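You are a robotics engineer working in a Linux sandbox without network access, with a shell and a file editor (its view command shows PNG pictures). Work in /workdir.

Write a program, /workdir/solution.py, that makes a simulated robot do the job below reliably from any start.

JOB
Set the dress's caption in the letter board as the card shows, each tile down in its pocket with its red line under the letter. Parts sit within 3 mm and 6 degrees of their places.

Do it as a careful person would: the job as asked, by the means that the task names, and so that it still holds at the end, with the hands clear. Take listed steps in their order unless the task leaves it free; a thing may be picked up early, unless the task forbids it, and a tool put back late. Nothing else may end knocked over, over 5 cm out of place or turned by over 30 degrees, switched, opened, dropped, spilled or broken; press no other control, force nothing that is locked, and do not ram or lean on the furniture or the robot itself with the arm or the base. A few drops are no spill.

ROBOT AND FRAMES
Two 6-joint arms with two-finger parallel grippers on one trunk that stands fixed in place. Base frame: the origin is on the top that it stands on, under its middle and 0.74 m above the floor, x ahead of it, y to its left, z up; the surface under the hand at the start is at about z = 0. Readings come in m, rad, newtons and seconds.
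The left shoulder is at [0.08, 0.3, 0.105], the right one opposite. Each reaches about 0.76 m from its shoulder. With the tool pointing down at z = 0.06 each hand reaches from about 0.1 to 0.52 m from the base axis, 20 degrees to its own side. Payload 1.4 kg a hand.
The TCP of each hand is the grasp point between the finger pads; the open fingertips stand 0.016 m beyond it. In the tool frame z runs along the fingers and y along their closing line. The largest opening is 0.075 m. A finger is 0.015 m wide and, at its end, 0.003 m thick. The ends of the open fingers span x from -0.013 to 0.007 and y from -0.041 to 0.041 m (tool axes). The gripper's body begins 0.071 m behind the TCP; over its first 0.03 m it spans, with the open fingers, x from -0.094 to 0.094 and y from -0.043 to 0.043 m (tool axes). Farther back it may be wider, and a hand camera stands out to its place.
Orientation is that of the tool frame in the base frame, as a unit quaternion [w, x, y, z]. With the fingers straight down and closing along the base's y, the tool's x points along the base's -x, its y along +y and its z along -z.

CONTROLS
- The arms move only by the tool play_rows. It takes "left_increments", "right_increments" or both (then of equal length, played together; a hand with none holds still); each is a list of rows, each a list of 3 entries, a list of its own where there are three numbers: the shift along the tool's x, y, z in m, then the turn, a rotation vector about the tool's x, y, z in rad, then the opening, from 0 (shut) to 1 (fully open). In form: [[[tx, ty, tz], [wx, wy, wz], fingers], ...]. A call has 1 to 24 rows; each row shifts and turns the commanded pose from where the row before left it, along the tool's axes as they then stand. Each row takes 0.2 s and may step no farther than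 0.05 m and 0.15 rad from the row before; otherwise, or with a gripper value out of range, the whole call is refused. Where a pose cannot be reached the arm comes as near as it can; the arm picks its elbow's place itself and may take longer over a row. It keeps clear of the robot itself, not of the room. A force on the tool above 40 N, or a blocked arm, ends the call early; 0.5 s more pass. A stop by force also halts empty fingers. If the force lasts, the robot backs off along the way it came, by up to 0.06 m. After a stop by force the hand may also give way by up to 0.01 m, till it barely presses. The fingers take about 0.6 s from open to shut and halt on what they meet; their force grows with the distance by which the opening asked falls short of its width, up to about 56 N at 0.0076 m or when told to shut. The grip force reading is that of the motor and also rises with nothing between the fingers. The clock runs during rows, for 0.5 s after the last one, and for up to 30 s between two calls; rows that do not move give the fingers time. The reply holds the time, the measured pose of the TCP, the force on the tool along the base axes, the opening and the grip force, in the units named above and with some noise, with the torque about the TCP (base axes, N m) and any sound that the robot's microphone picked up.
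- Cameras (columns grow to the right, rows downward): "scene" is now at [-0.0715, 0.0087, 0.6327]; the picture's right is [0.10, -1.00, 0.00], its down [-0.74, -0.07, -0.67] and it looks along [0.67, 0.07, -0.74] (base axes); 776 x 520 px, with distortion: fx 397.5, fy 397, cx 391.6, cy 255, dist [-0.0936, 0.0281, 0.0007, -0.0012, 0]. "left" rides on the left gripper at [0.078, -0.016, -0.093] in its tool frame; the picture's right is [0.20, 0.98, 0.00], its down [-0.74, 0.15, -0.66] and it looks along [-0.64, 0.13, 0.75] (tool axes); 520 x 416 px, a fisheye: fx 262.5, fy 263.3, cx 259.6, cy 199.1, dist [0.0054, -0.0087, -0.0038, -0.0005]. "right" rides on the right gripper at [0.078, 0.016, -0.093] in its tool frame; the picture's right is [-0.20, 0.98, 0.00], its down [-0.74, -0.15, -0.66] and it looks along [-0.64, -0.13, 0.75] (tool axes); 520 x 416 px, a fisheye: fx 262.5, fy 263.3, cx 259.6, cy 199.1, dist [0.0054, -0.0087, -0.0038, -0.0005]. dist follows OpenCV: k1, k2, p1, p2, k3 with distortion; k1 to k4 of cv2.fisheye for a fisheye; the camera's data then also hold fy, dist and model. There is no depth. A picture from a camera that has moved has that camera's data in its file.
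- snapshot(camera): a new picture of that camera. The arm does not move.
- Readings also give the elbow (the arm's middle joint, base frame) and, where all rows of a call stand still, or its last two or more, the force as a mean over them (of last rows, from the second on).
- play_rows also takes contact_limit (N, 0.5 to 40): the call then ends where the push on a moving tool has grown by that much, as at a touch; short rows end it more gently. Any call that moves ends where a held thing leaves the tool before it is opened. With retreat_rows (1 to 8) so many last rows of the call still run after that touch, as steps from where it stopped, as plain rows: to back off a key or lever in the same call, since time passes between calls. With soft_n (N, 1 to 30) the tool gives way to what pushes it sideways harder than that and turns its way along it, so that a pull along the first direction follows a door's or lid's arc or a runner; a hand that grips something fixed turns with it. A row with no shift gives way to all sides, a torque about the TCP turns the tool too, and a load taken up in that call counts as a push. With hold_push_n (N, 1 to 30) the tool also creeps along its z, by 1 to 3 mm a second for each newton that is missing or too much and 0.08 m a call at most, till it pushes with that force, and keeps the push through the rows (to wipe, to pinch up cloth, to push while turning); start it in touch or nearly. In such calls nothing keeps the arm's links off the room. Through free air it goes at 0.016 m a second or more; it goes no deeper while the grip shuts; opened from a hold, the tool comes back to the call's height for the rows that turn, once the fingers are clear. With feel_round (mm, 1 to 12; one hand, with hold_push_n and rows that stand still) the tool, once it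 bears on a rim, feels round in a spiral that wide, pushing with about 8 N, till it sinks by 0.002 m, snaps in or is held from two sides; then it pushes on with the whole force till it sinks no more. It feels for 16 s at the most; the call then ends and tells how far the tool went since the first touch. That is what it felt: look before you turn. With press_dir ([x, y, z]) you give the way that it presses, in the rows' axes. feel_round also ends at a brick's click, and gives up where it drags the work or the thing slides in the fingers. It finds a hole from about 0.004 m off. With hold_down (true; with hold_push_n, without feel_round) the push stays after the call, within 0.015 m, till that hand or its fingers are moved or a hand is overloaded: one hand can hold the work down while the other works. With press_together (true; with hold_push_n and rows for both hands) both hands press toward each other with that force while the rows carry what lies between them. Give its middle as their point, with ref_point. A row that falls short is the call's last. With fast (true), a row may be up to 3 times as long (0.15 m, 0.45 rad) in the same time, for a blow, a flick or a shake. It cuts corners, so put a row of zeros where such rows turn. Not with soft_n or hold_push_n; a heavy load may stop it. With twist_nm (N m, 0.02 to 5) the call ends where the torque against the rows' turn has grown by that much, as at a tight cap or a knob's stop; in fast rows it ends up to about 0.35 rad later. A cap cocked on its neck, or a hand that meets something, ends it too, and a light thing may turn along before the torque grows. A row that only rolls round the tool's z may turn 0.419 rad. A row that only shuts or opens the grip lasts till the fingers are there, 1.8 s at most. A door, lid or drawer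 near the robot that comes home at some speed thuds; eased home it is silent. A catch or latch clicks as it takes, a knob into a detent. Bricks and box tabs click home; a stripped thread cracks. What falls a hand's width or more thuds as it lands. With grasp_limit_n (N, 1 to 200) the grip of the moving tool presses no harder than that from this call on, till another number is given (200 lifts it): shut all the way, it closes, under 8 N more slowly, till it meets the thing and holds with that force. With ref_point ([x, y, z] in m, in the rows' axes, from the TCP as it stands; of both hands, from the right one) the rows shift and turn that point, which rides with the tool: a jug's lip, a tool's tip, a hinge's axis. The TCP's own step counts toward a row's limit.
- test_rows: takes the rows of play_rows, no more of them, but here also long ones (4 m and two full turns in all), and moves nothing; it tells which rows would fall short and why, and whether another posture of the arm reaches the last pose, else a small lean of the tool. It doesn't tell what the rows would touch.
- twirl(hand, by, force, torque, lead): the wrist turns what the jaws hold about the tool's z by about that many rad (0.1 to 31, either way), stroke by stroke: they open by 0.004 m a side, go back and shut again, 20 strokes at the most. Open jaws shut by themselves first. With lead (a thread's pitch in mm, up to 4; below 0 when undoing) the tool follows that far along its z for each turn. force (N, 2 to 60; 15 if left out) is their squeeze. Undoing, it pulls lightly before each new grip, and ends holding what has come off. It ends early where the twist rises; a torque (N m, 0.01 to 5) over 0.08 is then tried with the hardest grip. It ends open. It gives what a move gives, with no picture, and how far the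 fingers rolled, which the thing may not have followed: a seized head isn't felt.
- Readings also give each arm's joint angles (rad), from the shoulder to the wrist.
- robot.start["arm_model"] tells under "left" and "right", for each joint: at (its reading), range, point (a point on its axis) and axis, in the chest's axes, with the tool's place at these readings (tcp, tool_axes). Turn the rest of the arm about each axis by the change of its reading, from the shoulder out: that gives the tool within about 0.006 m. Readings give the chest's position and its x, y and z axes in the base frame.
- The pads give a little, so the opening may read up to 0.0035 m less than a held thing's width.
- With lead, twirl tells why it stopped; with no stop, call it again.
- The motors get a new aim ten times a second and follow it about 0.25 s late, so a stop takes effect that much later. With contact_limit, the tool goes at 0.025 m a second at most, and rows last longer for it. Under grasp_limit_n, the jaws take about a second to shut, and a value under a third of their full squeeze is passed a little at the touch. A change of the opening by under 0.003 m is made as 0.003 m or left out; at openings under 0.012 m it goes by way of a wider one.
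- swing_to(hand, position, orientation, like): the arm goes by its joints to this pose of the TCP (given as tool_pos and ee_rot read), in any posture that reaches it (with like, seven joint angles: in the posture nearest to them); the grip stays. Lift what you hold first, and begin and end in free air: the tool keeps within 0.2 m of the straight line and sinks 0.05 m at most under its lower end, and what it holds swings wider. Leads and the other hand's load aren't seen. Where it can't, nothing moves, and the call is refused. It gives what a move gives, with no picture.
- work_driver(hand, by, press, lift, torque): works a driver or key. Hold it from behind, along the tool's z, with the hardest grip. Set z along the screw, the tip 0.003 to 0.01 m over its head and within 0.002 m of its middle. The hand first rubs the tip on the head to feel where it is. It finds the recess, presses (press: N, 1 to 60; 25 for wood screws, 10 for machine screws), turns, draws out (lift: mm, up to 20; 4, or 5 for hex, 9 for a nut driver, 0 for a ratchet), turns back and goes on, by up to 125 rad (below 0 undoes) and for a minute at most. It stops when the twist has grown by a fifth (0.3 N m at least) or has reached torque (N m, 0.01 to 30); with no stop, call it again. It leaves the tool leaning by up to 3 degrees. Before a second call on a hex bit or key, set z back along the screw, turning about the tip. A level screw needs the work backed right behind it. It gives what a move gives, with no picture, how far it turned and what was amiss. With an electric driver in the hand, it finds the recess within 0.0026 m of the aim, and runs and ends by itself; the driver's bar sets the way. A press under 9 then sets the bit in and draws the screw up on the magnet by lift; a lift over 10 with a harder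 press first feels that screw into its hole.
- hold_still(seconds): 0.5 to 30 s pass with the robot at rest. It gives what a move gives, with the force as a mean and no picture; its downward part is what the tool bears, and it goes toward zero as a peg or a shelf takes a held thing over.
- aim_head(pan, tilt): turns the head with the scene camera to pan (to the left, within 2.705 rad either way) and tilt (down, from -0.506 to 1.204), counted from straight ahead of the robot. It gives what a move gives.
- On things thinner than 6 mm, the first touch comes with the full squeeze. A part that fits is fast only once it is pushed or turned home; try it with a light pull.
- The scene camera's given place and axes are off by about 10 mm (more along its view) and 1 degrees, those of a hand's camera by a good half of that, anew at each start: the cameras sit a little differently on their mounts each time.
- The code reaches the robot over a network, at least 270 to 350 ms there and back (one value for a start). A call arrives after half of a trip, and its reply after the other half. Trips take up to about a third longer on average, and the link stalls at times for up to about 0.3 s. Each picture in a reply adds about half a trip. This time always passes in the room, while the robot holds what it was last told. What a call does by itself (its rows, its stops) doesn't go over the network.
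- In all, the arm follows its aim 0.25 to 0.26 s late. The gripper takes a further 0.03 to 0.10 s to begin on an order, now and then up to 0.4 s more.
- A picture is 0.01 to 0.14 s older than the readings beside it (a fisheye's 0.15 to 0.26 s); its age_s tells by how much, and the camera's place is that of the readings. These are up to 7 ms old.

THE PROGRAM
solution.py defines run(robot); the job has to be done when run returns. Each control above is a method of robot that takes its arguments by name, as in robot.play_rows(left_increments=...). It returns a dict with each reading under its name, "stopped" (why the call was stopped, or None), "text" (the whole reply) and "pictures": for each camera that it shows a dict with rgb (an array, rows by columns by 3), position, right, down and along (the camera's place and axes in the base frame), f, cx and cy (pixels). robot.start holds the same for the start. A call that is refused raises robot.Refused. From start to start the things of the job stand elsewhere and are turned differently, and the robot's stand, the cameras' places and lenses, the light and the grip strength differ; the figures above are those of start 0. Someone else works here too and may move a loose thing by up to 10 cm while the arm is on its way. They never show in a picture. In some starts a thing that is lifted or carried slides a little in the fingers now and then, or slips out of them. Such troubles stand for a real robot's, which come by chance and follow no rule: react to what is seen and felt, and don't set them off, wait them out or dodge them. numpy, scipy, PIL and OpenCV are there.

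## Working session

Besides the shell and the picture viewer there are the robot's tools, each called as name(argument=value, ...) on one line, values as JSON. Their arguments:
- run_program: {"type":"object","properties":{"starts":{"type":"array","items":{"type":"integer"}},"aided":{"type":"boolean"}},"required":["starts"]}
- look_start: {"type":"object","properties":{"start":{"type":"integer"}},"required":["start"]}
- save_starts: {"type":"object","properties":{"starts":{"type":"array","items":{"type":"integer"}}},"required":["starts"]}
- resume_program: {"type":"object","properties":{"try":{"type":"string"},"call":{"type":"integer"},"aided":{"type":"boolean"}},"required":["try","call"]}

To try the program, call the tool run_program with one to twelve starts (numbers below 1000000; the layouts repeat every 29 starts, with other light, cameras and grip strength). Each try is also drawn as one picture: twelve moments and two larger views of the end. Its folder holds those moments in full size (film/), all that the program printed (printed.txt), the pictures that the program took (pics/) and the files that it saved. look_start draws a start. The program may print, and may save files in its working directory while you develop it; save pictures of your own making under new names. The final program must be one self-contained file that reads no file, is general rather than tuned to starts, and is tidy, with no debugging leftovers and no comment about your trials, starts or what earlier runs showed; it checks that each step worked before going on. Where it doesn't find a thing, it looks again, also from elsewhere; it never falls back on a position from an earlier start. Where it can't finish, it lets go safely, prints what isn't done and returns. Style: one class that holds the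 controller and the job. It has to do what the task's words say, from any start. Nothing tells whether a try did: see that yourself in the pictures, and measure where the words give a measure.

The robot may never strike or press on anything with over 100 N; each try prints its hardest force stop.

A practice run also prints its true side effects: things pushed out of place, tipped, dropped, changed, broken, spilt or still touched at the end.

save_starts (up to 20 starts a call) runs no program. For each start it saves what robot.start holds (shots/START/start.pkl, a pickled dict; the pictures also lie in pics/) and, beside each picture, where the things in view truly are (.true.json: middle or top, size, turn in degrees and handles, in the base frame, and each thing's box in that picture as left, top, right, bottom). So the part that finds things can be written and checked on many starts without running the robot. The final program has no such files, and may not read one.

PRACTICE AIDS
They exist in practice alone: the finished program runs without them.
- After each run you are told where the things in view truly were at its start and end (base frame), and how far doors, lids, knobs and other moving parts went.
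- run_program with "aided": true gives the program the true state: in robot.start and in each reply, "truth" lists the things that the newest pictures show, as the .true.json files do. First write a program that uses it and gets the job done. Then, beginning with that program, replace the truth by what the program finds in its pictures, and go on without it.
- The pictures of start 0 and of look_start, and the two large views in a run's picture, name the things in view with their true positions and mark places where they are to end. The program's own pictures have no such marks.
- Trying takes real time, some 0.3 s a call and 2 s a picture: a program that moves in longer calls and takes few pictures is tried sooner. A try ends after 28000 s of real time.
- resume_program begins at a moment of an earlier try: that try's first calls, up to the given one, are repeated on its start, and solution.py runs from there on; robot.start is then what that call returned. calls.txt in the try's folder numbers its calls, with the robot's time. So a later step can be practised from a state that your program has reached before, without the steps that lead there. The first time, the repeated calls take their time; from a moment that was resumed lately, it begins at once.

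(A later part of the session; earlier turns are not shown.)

```bash
cd /workdir/dev; cat src/f_move.py src/g_see.py
```

```text
    # ------------------------------------------------------------ moving

    def rest(self):
        self.take_readings(self.robot.hold_still(seconds=0.5))

    def swing(self, arm, joints):
        """Command a hand to where its joints read as given; unlike rows, this leaves no doubt about the command."""
        pan, shoulder, elbow, pitch, yaw, roll = joints = kept_in_range(joints)
        pose, side = forward(arm.side, joints), arm.side
        with suppress(self.robot.Refused):
            self.take_readings(self.robot.swing_to(
                hand=arm.name, position=pose[:3, 3].tolist(),
                orientation=np.roll(Rotation.from_matrix(pose[:3, :3]).as_quat(), 1).tolist(),
                like=np.array([-side * pan, shoulder, 0, elbow, pitch, np.pi / 2 + side * yaw, -side * roll]).tolist()))
            arm.command, arm.lead = pose, np.zeros(3)

    def stay(self, arm):
        """Command a hand to where it is, which ends any push; a stretched arm draws back a little."""
        self.swing(arm, self.joints(arm, self.above(arm, self.tool(arm), 0))[0])

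    def play(self, arm, way, pace=0.03, lag=0.018, **options):
        """Lead a hand along a way given by the joints' readings; False if it was stopped or held up."""
        rows, before = [], backward(arm.side, arm.read)
        for pose in forward(arm.side, kept_in_range(np.array(way))):
            step = untwist(inverse(arm.command) @ pose)
            count = int(max(np.linalg.norm(step[:3]) / pace, np.linalg.norm(step[3:]) / 0.13)) + 1
            for remaining in range(count, 0, -1):
                step = untwist(inverse(arm.command) @ pose) / remaining
                arm.command = arm.command @ twist(step)
                rows.append(([step[:3].tolist(), step[3:].tolist(), float(arm.opening / FULL_OPENING)], arm.command))
        followed = True
        while rows and followed:
            (increments, commands), rows = zip(*rows[:24]), rows[24:]
            reply = self.robot.play_rows(**{arm.name + "_increments": list(increments)}, **options)
            self.take_readings(reply)
            followed = not reply["stopped"] and np.linalg.norm((commands[-1] - arm.read)[:3, 3]) < lag
        if not followed:
            self.stay(arm)
            self.note_mishap()
        kept = 0.85 * np.exp(-np.abs(backward(arm.side, arm.read) - before) / 0.2)
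        self.forget(np.arange(len(SPREAD))[arm.errors][PLAY], kept)
        return followed

    def note_mishap(self):
        self.mishaps += 1
        if self.mishaps == 25:
            raise RuntimeError("the hands are held up again and again")

    def forget(self, entries, kept):
        """Keep only a part of what is known about some of the calibrated errors."""
        scale = np.ones(len(SPREAD))
        scale[entries] = kept
        self.state *= scale
        self.covariance = self.covariance * np.outer(scale, scale) + np.diag((1 - scale ** 2) * SPREAD ** 2)

    def set_fingers(self, arm, opening):
        arm.opening = min(opening, FULL_OPENING)
        self.play(arm, [backward(arm.side, arm.command)] * (2 if opening else 4), grasp_limit_n=GRIP_FORCE)

    def glide(self, arm, poses, pace=0.01, **options):
        """Move slowly through true poses."""
        return self.play(arm, self.joints(arm, shift(*arm.lead) @ np.array(poses))[0], pace, **options)

    def nudge(self, arm, goal, tolerance=0.001):
        """Move a short way to a true pose; a fading wobble frees the joints from their friction."""
        beat = np.arange(7)
        wobble = 0.0025 * (1 - beat / 6) * np.array([np.cos(2.4 * beat), np.sin(2.4 * beat), (-1) ** beat])
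        for _ in range(2):
            if not self.glide(arm, shift(*wobble) @ goal):
                return False
            miss = (goal - self.tool(arm))[:3, 3]
            if np.abs(miss / [1, 1, 2]).max() < tolerance:
                break
            arm.lead = np.clip(arm.lead + np.clip(0.6 * miss, -0.003, 0.003), -0.007, 0.007)
        return True

    def haul(self, arm, touch, way, depth):
        """Press the fingertips down on something and draw them along a way, leading them on against the friction."""
        shares = np.zeros(1)
        for _ in range(5):
            followed = self.glide(arm, shift(*(np.outer(shares, way) - [0, 0, depth]).T) @ touch, 0.005, lag=0.06)
            missing = 1 - (self.tool(arm) - touch)[:3, 3] @ way / (way @ way)
            if not followed or missing < 0.1:
                break
            shares = np.linspace(shares[-1], min(shares[-1] + missing, 1 + 0.04 / np.linalg.norm(way)), 5)[1:]
        self.stay(arm)
        self.rise(arm, CARRY_HEIGHT)

    def above(self, arm, pose, height):
        """A pose higher up, drawn toward the arm's foot as far as its reach demands."""
        inward, pulls = [0.06, 0.3 * arm.side] - pose[:2, 3], np.arange(0, 0.08, 0.002)
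        options = shift(*np.outer(inward / np.linalg.norm(inward), pulls), height) @ pose
        return options[np.argmax(np.minimum(self.joints(arm, options)[1], 0.04) - pulls)]

    def rise(self, arm, height):
        """Lift a hand out from among the tiles, at first straight up."""
        return self.glide(arm, [self.above(arm, self.tool(arm), lift) for lift in (min(height, 0.018), height)])

    def moving_points(self, arm):
        """Points on a hand and on the tile that it holds."""
        if arm.tile:
            return np.concatenate([self.body(arm, arm.width), apply(arm.grip, box_corners(TILE))])
        return self.body(arm, max(arm.opening, arm.width))

    def route(self, arm, goal):
        """Joint readings along a low way to a true pose that keeps off everything, or None."""
        ends = np.array([backward(arm.side, arm.read), self.joints(arm, goal)[0]])
        share = np.linspace(0, 1, int(np.abs((ends[1] - ends[0]) / JOINT_STEP).max()) + 3)
        arch = np.sqrt(np.abs(np.sin(np.pi * share)))
        direct = ends[0] + np.outer(share, ends[1] - ends[0])
        poses = self.tool(arm, direct)
        level = np.interp(share, (0, 1), poses[[0, -1], 2, 3]) - poses[:, 2, 3]
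        ways = [self.joints(arm, shift(0, 0, level + lift * arch) @ poses) for lift in (0, 0.01, 0.02, 0.04)]
        ways = [joints for joints, room in ways if room[1:].min() > 0]
        ways += [direct - np.outer(arch, [0, back, 0, 0, 0, 0]) for back in (0, 0.05, 0.1, 0.2, 0.35)]
        points, boxes = self.moving_points(arm), self.boxes()
        gaps = [clearance(self.tool(arm, joints), points, boxes) for joints in ways]
        wanted = np.minimum(np.interp(share, (0, 1), gaps[0][[0, -1]]) - 0.002, 0.011)
        spare = [min((gap - wanted).min(), 0) for gap in gaps]
        best = np.argmax(spare)
        return ways[best][1:] if spare[best] > -0.006 and gaps[0][-1] > -0.004 else None

    def travel(self, arm, goal):
        """Take a hand to a true pose through free air; False if it did not get there."""
        if apply(self.tool(arm), self.moving_points(arm))[:, 2].min() < CARRY_HEIGHT - 0.012:
            self.rise(arm, 0.025)
        for via in ([], [shift(0.27, 0.2 * arm.side, 0.11) @ aimed(-0.4 * arm.side, 0.1)]):
            for pose in via + [goal]:
                way = self.route(arm, pose)
                if way is None:
                    break
                if not self.play(arm, way):
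                    return False
            else:
                self.swing(arm, way[-1])
                return True
        self.note_mishap()
        return False

    def go(self, arm, goal):
        """Travel with one hand, once the other is out of its way."""
        other = self.arms[1 - arm.number]
        self.park(other)
        arm.parked = False
        return other.parked and self.travel(arm, goal)

    def park(self, arm):
        """Take a hand out of the way of the other one and of the head's camera."""
        goal = shift(0.22, 0.4 * arm.side, 0.12) @ aimed(0.55 * arm.side, 0)
        arm.parked = arm.parked or self.travel(arm, goal) or self.rise(arm, 0.04) and self.travel(arm, goal)

    # ------------------------------------------------------------ seeing

    def picture(self, camera):
        return make_view(self.robot.snapshot(camera=camera)["pictures"][camera])

    def steady_picture(self, arm):
        """A picture from a hand's camera, taken once the hand has come to rest."""
        for _ in range(3):
            view = self.picture(arm.name)
            if np.linalg.norm((view.told - arm.read @ arm.told_mount)[:3, 3]) < 0.0025:
                break
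            self.rest()
        return view

    def board_model(self, eye):
        return board_edges(eye, [pocket for pocket in range(len(POCKETS)) if pocket not in self.filled])

    def tile_shadows(self, view, poses, grow=3):
        return shadow(view, [apply(inverse(view.pose) @ pose, box_corners(TILE)) for pose in poses], grow)

    def sight_board(self, view, camera, hidden):
        """Correct the calibration by the board in a picture; camera(state) is where that was taken."""
        board = self.board()
        pivot = (inverse(board) @ view.pose)[:3, 3]
        expected = inverse(view.pose) @ board @ shift(*pivot)
        rate = 1e5 * np.array([untwist(inverse(camera(state) @ expected) @ self.board(state) @ shift(*pivot))
                               for state in self.state + 1e-5 * np.eye(len(SPREAD))]).T
        spread = rate @ self.covariance @ rate.T
        sigma = np.sqrt(np.diag(spread)) + np.repeat([0.001, 0.004], 3)
        fit = search_model(view, board, self.board_model, np.minimum(sigma, 0.05), 30 if sigma.max() > 0.025 else 5,
                           hidden, pivot, 0.75)
        if fit.share < 0.35 or fit.count < 40 or not board_agrees(view, fit.pose, hidden):
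            return False
        spread += inverse(fit.information + np.eye(6)) + np.diag(np.repeat([0.0002, 0.001], 3) ** 2)
        if fit.offset @ np.linalg.solve(spread, fit.offset) > 60:
            return False
        gain = self.covariance @ rate.T @ inverse(spread)
        self.state += gain @ fit.offset
        self.covariance -= gain @ spread @ gain.T
        view.pose = camera(self.state)
        return True

    def look_from_head(self):
        """Find the board, and the card if it is yet to be read, with the hands out of the way."""
        for arm in self.arms:
            self.park(arm)
        self.covariance += np.diag((0.1 * SPREAD) ** 2)
        for pan, tilt in [(0, 0.72), (0, 0.9), (0.25, 0.8), (-0.25, 0.8), (0, 0.5)]:
            self.robot.aim_head(pan=pan, tilt=tilt)
            view = self.picture("scene")
            view.pose = view.told @ twist(self.state[HEAD])
            view.image *= white_balance(view)
            hidden = np.zeros(view.image.shape[:2], np.uint8)
            fit = find_board(view, self.board_model, hidden)
            if fit:
                self.forget(BOARD, 0)
                self.state[BOARD] = *fit.pose[:2, 3], yaw_of(fit.pose)
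                self.board_lost = not self.sight_board(view, lambda state: view.told @ twist(state[HEAD]), hidden)
                self.board_vouched, self.order = True, None
            pose = None if self.card or self.board_lost else find_card(view)
            if pose is not None:
                self.card = Record(told=view.told, relative=inverse(view.pose) @ pose)
                self.glyphs = read_card(view, pose)
            if self.glyphs and not self.board_lost:
                return
        raise RuntimeError("the board or the card is not to be found")

    def find_fingers(self, arm):
        """Measure where a hand's camera sits by where it shows the fingers."""
        self.set_fingers(arm, FULL_OPENING)
        edges = finger_edges(arm.width)
        for heading in (0, -0.5, 0.5, -1):
            if heading:
                self.go(arm, shift(0.3, 0.35 * arm.side, 0.12) @ aimed(heading * arm.side, 0))
            view = self.picture(arm.name)
            arm.gains = white_balance(view)
            view.image *= arm.gains
            view.pose = arm.told_mount
            sigma = [0.005] * 3 + [0.008] * 3
            fit = search_model(view, np.eye(4), lambda eye: edges, sigma, 25, None, view.pose[:3, 3], 0.9)
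            if fit.share > 0.65:
                arm.mount = inverse(fit.pose) @ view.pose
                return
        raise RuntimeError(f"the {arm.name} camera does not show its fingers")

    def look(self, arm):
        """A picture from a hand's camera; where it shows the board, that corrects the calibration."""
        def camera(state):
            return self.tool(arm, joints, state) @ arm.mount

        view = arm.view = self.steady_picture(arm)
        joints = backward(arm.side, arm.read)
        view.pose = camera(self.state)
        view.image *= arm.gains
        view.hand = shadow(view, [apply(inverse(arm.mount), shape) for shape in hand_shapes(arm.width)], 3)
        card = box_corners([*2 * (PANEL_HALF + CARD_BORDER), 0])
        view.hidden = view.hand | shadow(view, [apply(inverse(view.pose) @ self.card_pose(), card)], 2)
        if arm.tile:
            view.hidden |= self.tile_shadows(view, [self.tool(arm) @ arm.grip], 5)
        tiles = [self.seat(pocket) for pocket in self.filled] + [tile.pose for tile in self.tiles]
        hidden = view.hidden | self.tile_shadows(view, tiles)
        edges = apply(self.board(), self.board_model((inverse(self.board()) @ view.pose)[:3, 3])[:, :3])
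        some, plain = (self.shows(view, view.pose, edges, hidden, 0.4, steepness).sum() for steepness in (0.15, 0.3))
        self.covariance[BOARD, BOARD] += np.diag([0.0002, 0.0002, 0.001]) ** 2
        view.board = some >= 45 and self.sight_board(view, camera, hidden)
        self.board_vouched &= not view.board
        self.board_lost = not view.board and (self.board_lost or plain >= 100 and not self.board_vouched)
        return view

    @staticmethod
    def shows(view, cameras, points, hidden, distance=0.33, steepness=0.42, border=15):
        """Which points a camera at some poses shows well."""
        way = cameras[..., None, :3, 3] - points
        length = np.linalg.norm(way, axis=-1)
        pixels = project(view, apply(inverse(cameras), points))
        return ((length < distance) & (way[..., 2] > steepness * length) & in_picture(view, pixels, border)
                & (sample(hidden, pixels) == 0))

    def shows_tile(self, view, pose, distance, steepness, border=15):
        face = apply(pose, face_grid(TILE[:2] / 2, 0.005, TILE[2]).reshape(-1, 3))
        return self.shows(view, view.pose, face, view.hidden, distance, steepness, border).all()

    def read_tile(self, view, pose):
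        """How like a tile's glyph is to that of each pocket."""
        glyph = read_glyph(view, pose)
        return {pocket: likeness(glyph, model) for pocket, model in self.glyphs.items()}

    def tiles_in(self, view):
        """Poses and readings of the loose tiles that a picture shows face up."""
        seated = self.tile_shadows(view, [self.seat(pocket) for pocket in self.filled], 1)
        for pixels in red_lines(view, view.hidden | seated):
            found = []
            for height in (0, BOARD_TOP - 0.002, POCKET_FLOOR + TILE[2]):
                foot = np.append(on_plane(view, pixels.mean(0), height + TILE[2])[0], 0)
                on_board = distance_to((self.board(), [*2 * BOARD_HALF, 0]), foot[None])[0] < 1e-6
                if np.linalg.norm(foot - view.pose[:3, 3]) > (0.33 if height else 0.43) or on_board and not height:
                    continue
                fit = tile_at_line(view, pixels, height, view.hidden)
                if fit and fit.share > 0.6 and fit.count > 25:
                    scores = self.read_tile(view, fit.pose)
                    if max(scores.values()) > (LEGIBLE if height else 0.6):
                        found.append((fit.count * (1 if height else 1.2), fit.pose, scores))
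                    if fit.clear and found:
                        break
            if found:
                yield max(found, key=lambda sighting: sighting[0])[1:]

    def note_tiles(self, view):
        """Bring the list of loose tiles up to date with a picture."""
        seen = []
        for pose, scores in self.tiles_in(view):
            near = sorted((tile for tile in self.tiles if np.linalg.norm((tile.pose - pose)[:3, 3]) < 0.026),
                          key=lambda tile: apart(tile.pose, pose))
            tile = near[0] if near else Record(quality=-np.inf, failed=np.zeros(self.failed.shape[1:]))
            self.tiles = [other for other in self.tiles if not any(other is old for old in near)] + [tile]
            seen.append(tile)
            way = view.pose[:3, 3] - apply(pose, np.array([[0, 0, TILE[2]]]))[0]
            legible = max(scores.values()) > LEGIBLE and self.shows_tile(view, pose, 1, 0, 3)
            quality = way[2] / (way @ way) * (1 if legible else 0.01)
            if quality > tile.quality or legible and np.linalg.norm(way) < 0.22:
                tile.pose = pose
            if quality > tile.quality:
                tile.scores, tile.quality = scores, quality
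                tile.printed = learn_print(view, pose) if legible else None
        for tile in list(self.tiles):
            if not any(tile is other for other in seen) and self.shows_tile(view, tile.pose, 0.26, 0.35):
                fit = fit_tile(view, tile.pose, view.hidden, LYING, tile.printed)
                if fit.clear:
                    tile.pose = fit.pose
                else:
                    self.lose(tile)
        self.unseen &= ~self.shows(view, view.pose, self.spots, cv2.dilate(view.hidden, np.ones((41, 41))), border=35)

    def lose(self, tile):
        """Strike a tile off the list, and mark its surroundings to be searched."""
        self.tiles = [other for other in self.tiles if other is not tile]
        self.unseen |= np.linalg.norm(self.spots[:, :2] - tile.pose[:2, 3], axis=1) < 0.14

    def outlooks(self, arm):
        """Poses, well above everything, from which a hand can look about."""
        pan, reach, z, heading, tilt = np.array(list(product(
            np.arange(-1.5, 0.7, 0.3) * arm.side, np.arange(0.14, 0.6, 0.07), (0.1, 0.15),
            np.arange(-1.5, 1.6, 0.5), (-0.35, 0, 0.35, 0.7)))).T
        poses = shift(0.06 + reach * np.cos(pan), 0.3 * arm.side + reach * np.sin(pan), z) @ aimed(pan + heading, tilt)
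        across = poses[:, 1, 3] * arm.side
        poses = poses[(self.joints(arm, poses)[1] > 0.15) & (across > -0.05) & (across < 0.45) & (poses[:, 0, 3] > 0.17)]
        return poses[clearance(poses, self.body(arm, FULL_OPENING), self.boxes()) > 0.035]

    def calibrate(self, arm):
        """Look at the board in several postures, to learn how far the arm is from its readings."""
        self.find_fingers(arm)
        view = self.look(arm)
        visited, sightings = [], 0
        while sightings < 5:
            if len(visited) > 14:
                raise RuntimeError(f"the {arm.name} camera does not show the board")
            if self.board_lost:
                self.look_from_head()
            poses = self.outlooks(arm)
            pockets = apply(self.board(), np.column_stack([POCKETS, np.full(len(POCKETS), BOARD_TOP)]))
            shown = self.shows(view, poses @ arm.mount, pockets, view.hand).mean(1)
            joints = self.joints(arm, poses)[0]
            novelty = np.min([np.linalg.norm(joints - old, axis=1) for old in visited], 0) if visited else 1
            best = np.argmax(shown ** 2 * novelty)
            visited.append(joints[best])
            if self.go(arm, poses[best]):
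                view = self.look(arm)
                sightings += view.board
                if view.board:
                    self.note_tiles(view)

    def tour(self, points, pending, distance=0.33):
        """Pictures from the hands that between them show the pending points, which they strike off."""
        for arm in sorted(self.arms, key=lambda arm: arm.parked):
            poses = self.outlooks(arm)
            hand = cv2.dilate(arm.view.hand, np.ones((41, 41)))
            shown = self.shows(arm.view, poses @ arm.mount, points, hand, distance, border=45)
            for _ in range(20):
                turns = np.abs(self.joints(arm, poses)[0] - backward(arm.side, arm.read)).max(1)
                gains = (shown & pending & (points[:, 1] * arm.side > -0.04)).sum(1)
                best = np.argmax(gains / (1 + 0.3 * turns))
                if gains[best] <= 0.002 * len(points):
                    break
                if self.go(arm, poses[best]):
                    pending &= ~shown[best]
                    yield self.look(arm)
                    if self.board_lost:
                        self.look_from_head()
                shown[best] = False

    def survey(self, until):
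        """Look over the unseen parts of the table till a condition holds."""
        if not until():
            for view in self.tour(self.spots, self.unseen):
                self.note_tiles(view)
                if until():
                    break
```

```bash
cd /workdir/dev; cat src/h_job.py
```

```text
    # ------------------------------------------------------------ handling tiles

    def holds(self, arm):
        return 0.014 < arm.width < 0.056

    def pick(self, plan):
        """Take up a tile; False if it is not as planned or does not come."""
        arm, tile, planned = plan.arm, plan.tile, plan.tile.pose
        grasp, width = self.grasps.pose[plan.grasp], self.grasps.width[plan.grasp]
        arm.opening = min(width + 0.02, FULL_OPENING)
        if not self.go(arm, self.above(arm, planned @ grasp, CARRY_HEIGHT)):
            self.blame(tile.failed, plan)
            return False
        self.note_tiles(self.look(arm))
        openings = np.minimum(width + np.array([0.02, 0.016, 0.012, 0.008]), FULL_OPENING)
        room = clearance(np.array([tile.pose @ grasp] * 4), self.body(arm, openings), self.boxes(tile))
        moved = untwist(inverse(planned) @ tile.pose)
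        if (self.board_lost or not any(other is tile for other in self.tiles) or room.max() < -0.003
                or np.abs(moved).max() > 0.2 or np.abs(moved[:3]).max() > 0.012):
            self.blame(tile.failed, plan, 0.2)
            return False
        arm.opening = openings[np.argmax(room > min(room.max() - 0.0005, 0.004))]
        if self.straddle(arm, tile, grasp) and self.grab(arm, tile):
            return True
        self.blame(tile.failed, plan)
        self.rise(arm, CARRY_HEIGHT)
        self.note_tiles(self.look(arm))
        return False

    def straddle(self, arm, tile, grasp):
        """Bring the open fingers down on both sides of a tile, by sight as long as its face shows."""
        sigma = LYING if tile.pose[2, 3] < 0.006 else PERCHED
        for lift in (0.018, 0, 0, 0):
            if not self.nudge(arm, shift(0, 0, lift) @ tile.pose @ grasp, 0.002):
                return False
            view = self.look(arm)
            fit = follow_tile(view, tile.pose, view.hidden, 0.6 * sigma, tile.printed, -1 if lift else 0.004)
            if fit.found:
                tile.pose = fit.pose
            elif lift or not fit.faceless:
                return False
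            miss = np.abs(tile.pose @ grasp - self.tool(arm))[:3, 3]
            if np.all(miss < [0.0025, 0.0025, 0.0018]):
                break
        return miss.max() < 0.004

    def grab(self, arm, tile):
        """Shut the fingers on a tile and lift it."""
        grip, opening = inverse(self.tool(arm)) @ tile.pose, arm.opening
        self.set_fingers(arm, 0)
        if not self.holds(arm):
            self.set_fingers(arm, opening)
            return False
        self.tiles = [other for other in self.tiles if other is not tile]
        arm.tile, arm.grip = tile, squared(grip)
        self.rise(arm, max(CARRY_HEIGHT - tile.pose[2, 3], 0.025))
        return self.watch(arm)

    def watch(self, arm):
        """Look how the held tile sits in the fingers, and where the board is; False if the tile is gone."""
        across = np.abs(arm.grip[1, :3]) > 0.7
        sigma = np.concatenate([np.where(across, 0.0005, 0.0015), np.where(across, 0.03, 0.007)])
        view = self.look(arm)
        fit = follow_tile(view, self.tool(arm) @ squared(arm.grip), None, sigma, arm.tile.printed, BOARD_TOP + 0.001)
        if fit.found:
            arm.grip = inverse(self.tool(arm)) @ fit.pose
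        else:
            self.rest()
        if self.holds(arm):
            return True
        arm.tile.pose = self.tool(arm) @ arm.grip
        self.lose(arm.tile)
        arm.tile = None
        self.note_tiles(self.look(arm))
        return False

    def carry(self, arm, pose):
        """Take the held tile to just over a pose; False if it did not get there."""
        arrived = self.go(arm, self.above(arm, pose @ inverse(arm.grip), CARRY_HEIGHT - pose[2, 3]))
        return self.watch(arm) and arrived

    def let_go(self, arm, gap):
        """Open the fingers a little and draw them off the tile."""
        tile, arm.tile = arm.tile, None
        tile.pose = self.tool(arm) @ arm.grip
        self.set_fingers(arm, np.abs(arm.grip[1, :3]) @ TILE + 2 * gap)
        self.rise(arm, CARRY_HEIGHT)
        return tile

    def put_down(self, arm, wish):
        """Put the held tile on a free place of the table, as near as may be to the pose wished."""
        place, tried = wish, []
        for _ in range(4):
            places = self.free_places(None)
            poses = places @ inverse(arm.grip)
            costs = np.linalg.norm(places - wish, axis=1) @ [0.1, 0.1, 0, 1] + 0.1 * self.reach_cost(arm, poses)
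            costs += sum(apart(places, old) < 0.02 for old in tried)
            order = np.argsort(costs)[:200]
            room = clearance(poses[order], self.body(arm, arm.width + 0.012), self.boxes())
            place = places[order[np.argmin(costs[order] + 100 * np.maximum(0.002 - room, 0))]]
            tried.append(place)
            arrived = self.carry(arm, place)
            if not arm.tile:
                return
            self.note_tiles(arm.view)
            if arrived and all(distance_to(box, place[None, :3, 3])[0] > 0.028 for box in self.boxes()):
                break
        else:
            place = levelled(self.tool(arm) @ arm.grip)
        self.glide(arm, shift(0, 0, [0.018, 0.006, 0, -0.004, -0.002]) @ place @ inverse(arm.grip))
        tile = self.let_go(arm, 0.006)
        tile.pose, tile.failed = levelled(tile.pose), 0.3 * tile.failed
        self.tiles.append(tile)
        self.note_tiles(self.look(arm))

    def rake_tile(self, plan):
        """Lay the shut fingers over a tile's far edge and draw it nearer."""
        arm, tile, planned = plan.arm, plan.tile, plan.tile.pose
        arm.opening = 0
        self.hauls.append(plan.touch)
        if not self.go(arm, self.above(arm, plan.touch, 0.045)):
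            return
        for _ in range(2):
            view = self.look(arm)
            fit = follow_tile(view, tile.pose, view.hidden, LYING, tile.printed)
            if not fit.found or apart(fit.pose, planned) > 0.02 or self.board_lost:
                self.rise(arm, 0.02)
                break
            tile.pose, touch = fit.pose, shift(*(fit.pose - planned)[:3, 3]) @ plan.touch
            self.nudge(arm, shift(0, 0, 0.018) @ touch, 0.002)
        else:
            self.haul(arm, touch, plan.way, 0)
        self.lose(tile)
        self.note_tiles(self.look(arm))

    def pull_board(self, plan):
        """Hook the shut fingertips into an empty pocket and pull the board nearer."""
        arm, before = plan.arm, self.board()
        touch = inverse(self.seat(plan.pocket)) @ plan.touch
        arm.opening = 0
        self.hauls.append(plan.touch)
        if self.go(arm, self.above(arm, plan.touch, 0.045)) and self.look(arm).board:
            self.nudge(arm, self.seat(plan.pocket) @ shift(0, 0, 0.014) @ touch, 0.002)
            self.look(arm)
            if not self.board_lost:
                self.haul(arm, self.seat(plan.pocket) @ touch, plan.way, 0.013)
        self.look_from_head()
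        self.pulled += max(apart(before, self.board()), 0.007)

    def insertion_fits(self, arm, pocket):
        """Whether the tile can go into a pocket as it now sits in the fingers."""
        poses = shift(0, 0, [0.002, 0.012]) @ self.seat(pocket) @ inverse(arm.grip)
        return (pocket in self.pockets_for(arm.tile) and self.joints(arm, poses)[1].min() > 0.005
                and clearance(poses, self.body(arm, arm.width), self.boxes()).min() > -0.0005)

    def offset_from(self, pocket, pose):
        """Where a tile is from its seat: the shift and turn, with the height of its highest lower corner."""
        relative = inverse(self.seat(pocket)) @ pose
        offset = untwist(relative)
        offset[2] = apply(relative, box_corners(TILE)[::2])[:, 2].max()
        return offset

    def align(self, arm, pocket):
        """Bring the held tile just over its pocket; False if the tile or the board gets away."""
        self.board_vouched = False
        self.glide(arm, [self.seat(pocket) @ shift(0, 0, 0.022) @ inverse(arm.grip)])
        for _ in range(4):
            goal = self.seat(pocket) @ shift(0, 0, BOARD_TOP - POCKET_FLOOR + 0.004) @ inverse(arm.grip)
            followed = self.nudge(arm, goal)
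            if not self.watch(arm) or self.board_lost or not followed:
                return False
            offset = self.offset_from(pocket, self.tool(arm) @ arm.grip)
            if np.abs(offset[:2]).max() < 0.001 and np.abs(offset[3:]).max() < 0.04:
                break
        return np.abs(offset[:2]).max() < 0.004

    def press_in(self, arm, pocket):
        """Lower the held tile, circling a little so that it finds the pocket; False if it stays on the rim.

        The camera judges distance worst along its line of sight, so further goes aim nearer and farther.
        """
        beat, aim = np.arange(17), np.zeros(2)
        depth = np.interp(beat, (0, 1, 3, 10, 14, 16), (0.009, 0.006, 0.002, -0.001, -0.006, -0.002))
        circle = 0.002 * np.interp(beat, (2, 6, 10, 15), (0, 1, 1, 0)) * [np.cos(1.3 * beat), np.sin(1.3 * beat)]
        sight = (inverse(arm.grip) @ arm.mount)[:2, 3]
        for bias in np.outer([0, 0, 0.003, -0.003, 0.0055], sight / np.linalg.norm(sight)):
            way = shift(*circle + (aim + bias)[:, None], depth)
            followed = self.glide(arm, self.seat(pocket) @ way @ inverse(arm.grip))
            if not self.watch(arm) or not followed:
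                return False
            offset = self.offset_from(pocket, self.tool(arm) @ arm.grip)
            if offset[2] < 0.0045 and np.abs(offset[:2]).max() < 0.007:
                return True
            if self.board_lost:
                return False
            aim = np.clip(aim + 0.7 * (bias - offset[:2]), -0.003, 0.003)
        return False

    def insert(self, arm, pocket):
        """Set the held tile in a pocket; it stays in the hand if it will not go in."""
        for _ in range(4):
            if self.board_lost:
                self.look_from_head()
            if not arm.tile or not self.insertion_fits(arm, pocket):
                return
            if not self.carry(arm, self.seat(pocket)) or self.board_lost or not self.insertion_fits(arm, pocket):
                continue
            if self.align(arm, pocket) and self.press_in(arm, pocket):
                self.filled[pocket] = self.let_go(arm, 0.003)
                self.check_pocket(pocket, self.look(arm))
                return
            self.rise(arm, CARRY_HEIGHT - POCKET_FLOOR)

    def is_seated(self, pocket, pose):
        return np.all(np.abs(self.offset_from(pocket, pose)) < [0.0028, 0.0028, 0.004, 0.1, 0.1, 0.1])

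    def check_pocket(self, pocket, view):
        """Strike a pocket off the filled ones if a picture shows that its tile is not down in it."""
        tile, seat = self.filled[pocket], self.seat(pocket)
        if not view.board or not self.shows_tile(view, seat, 0.3, 0.25, 5):
            return
        for printed in (None, tile.printed):
            fit = follow_tile(view, seat, view.hidden, SEATED, printed, BOARD_TOP + 0.001)
            if (fit.found if printed is tile.printed else fit.clear) and self.is_seated(pocket, fit.pose):
                return
        del self.filled[pocket]
        tile.pose, self.order = fit.pose, None
        self.tiles.append(tile)
        self.note_tiles(view)

    # ------------------------------------------------------------ the job

    def pockets_for(self, tile):
        """The open pockets in which the card shows a tile's glyph."""
        least = max(max(tile.scores.values()) - 0.025, LEGIBLE - 0.05)
        return [pocket for pocket, score in tile.scores.items() if score > least and pocket not in self.filled]

    def all_found(self):
        """Whether a loose tile is known for each open pocket."""
        fits = np.array([[pocket in self.pockets_for(tile) for tile in self.tiles] for pocket in self.glyphs])
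        return fits[linear_sum_assignment(fits, maximize=True)].sum() + len(self.filled) == len(self.glyphs)

    def adopt_seated(self):
        """Count the loose tiles that are down in a right pocket as set."""
        for tile in list(self.tiles):
            for pocket in self.pockets_for(tile):
                if self.is_seated(pocket, tile.pose):
                    self.filled[pocket] = tile
                    self.tiles = [other for other in self.tiles if other is not tile]

    def is_awkward(self, tile):
        """Whether a tile lies on something, or will be hard to pick up once the board is full."""
        return tile.pose[2, 3] > 0.008 or self.pick_costs(tile, self.glyphs).min() > AWKWARD

    def next_plan(self):
        """The next move: what lies awkwardly is fetched first, then the pockets are filled."""
        open_pockets = set(self.glyphs) - set(self.filled)
        if self.pulled < 0.025 and any(np.min(
                [self.reach_cost(arm, self.seat(pocket) @ self.grasps.pose) for arm in self.arms]
                + self.grasps.to_insert + self.failed[pocket]) > AWKWARD for pocket in open_pockets):
            plan = self.plan_pull()
            if plan.cost < 3:
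                return plan
        for tile in filter(self.is_awkward, self.tiles):
            plan = self.plan_fetch(tile)
            if plan.cost < 9:
                return plan
        if self.order is None:
            self.order = self.pocket_order()
        for pocket in self.order:
            plans = [self.plan_tile(tile, pocket) for tile in self.tiles if pocket in self.pockets_for(tile)]
            plan = min(plans, key=lambda plan: plan.cost, default=None)
            if plan and plan.cost < 12:
                return plan
        rakes = (self.plan_rake(tile) for tile in self.tiles if self.pockets_for(tile) and tile.pose[2, 3] < 0.008)
        return next((plan for plan in rakes if plan.cost < 5), None)

    def move_tile(self, plan):
        """Take a tile to its pocket, or to a place on the table."""
        arm = plan.arm
        if not self.pick(plan):
            return
        if plan.pocket is not None:
            self.insert(arm, plan.pocket)
            if plan.pocket not in self.filled:
                self.blame(self.failed[plan.pocket], plan, 0.6)
        if arm.tile:
            self.put_down(arm, plan.place)

    def inspect(self):
        """Look at all the set tiles once more."""
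        faces = apply(self.board(), np.column_stack([POCKETS, np.full(len(POCKETS), POCKET_FLOOR + TILE[2])]))
        for view in self.tour(faces, np.isin(np.arange(len(POCKETS)), list(self.filled)), 0.24):
            for pocket in list(self.filled):
                if self.shows_tile(view, self.seat(pocket), 0.26, 0.4, 25):
                    self.check_pocket(pocket, view)

    def set_caption(self):
        for arm in self.arms:
            self.stay(arm)
        self.look_from_head()
        for arm in self.arms:
            self.calibrate(arm)
        searches = 0
        for _ in range(5 * len(self.glyphs)):
            if self.board_lost:
                self.look_from_head()
            self.survey(self.all_found)
            self.adopt_seated()
            if len(self.filled) == len(self.glyphs):
                self.inspect()
                if len(self.filled) == len(self.glyphs):
                    return
            elif plan := self.next_plan():
                plan.act(plan)
            elif searches < 2:
                searches += 1
                self.unseen[:] = True
                self.survey(lambda: False)
            else:
                return

    def run(self):
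        try:
            self.set_caption()
        except (RuntimeError, self.robot.Refused) as trouble:
            print("Stopped:", trouble)
        for arm in self.arms:
            self.mishaps = 0
            with suppress(RuntimeError, self.robot.Refused):
                if arm.tile:
                    self.put_down(arm, levelled(self.tool(arm) @ arm.grip))
                self.park(arm)
        for pocket in sorted(set(self.glyphs) - set(self.filled)):
            print(f"Not done: no tile is set in row {pocket // 7 + 1}, place {pocket % 7 + 1}.")


def run(robot):
    Typesetter(robot).run()
```

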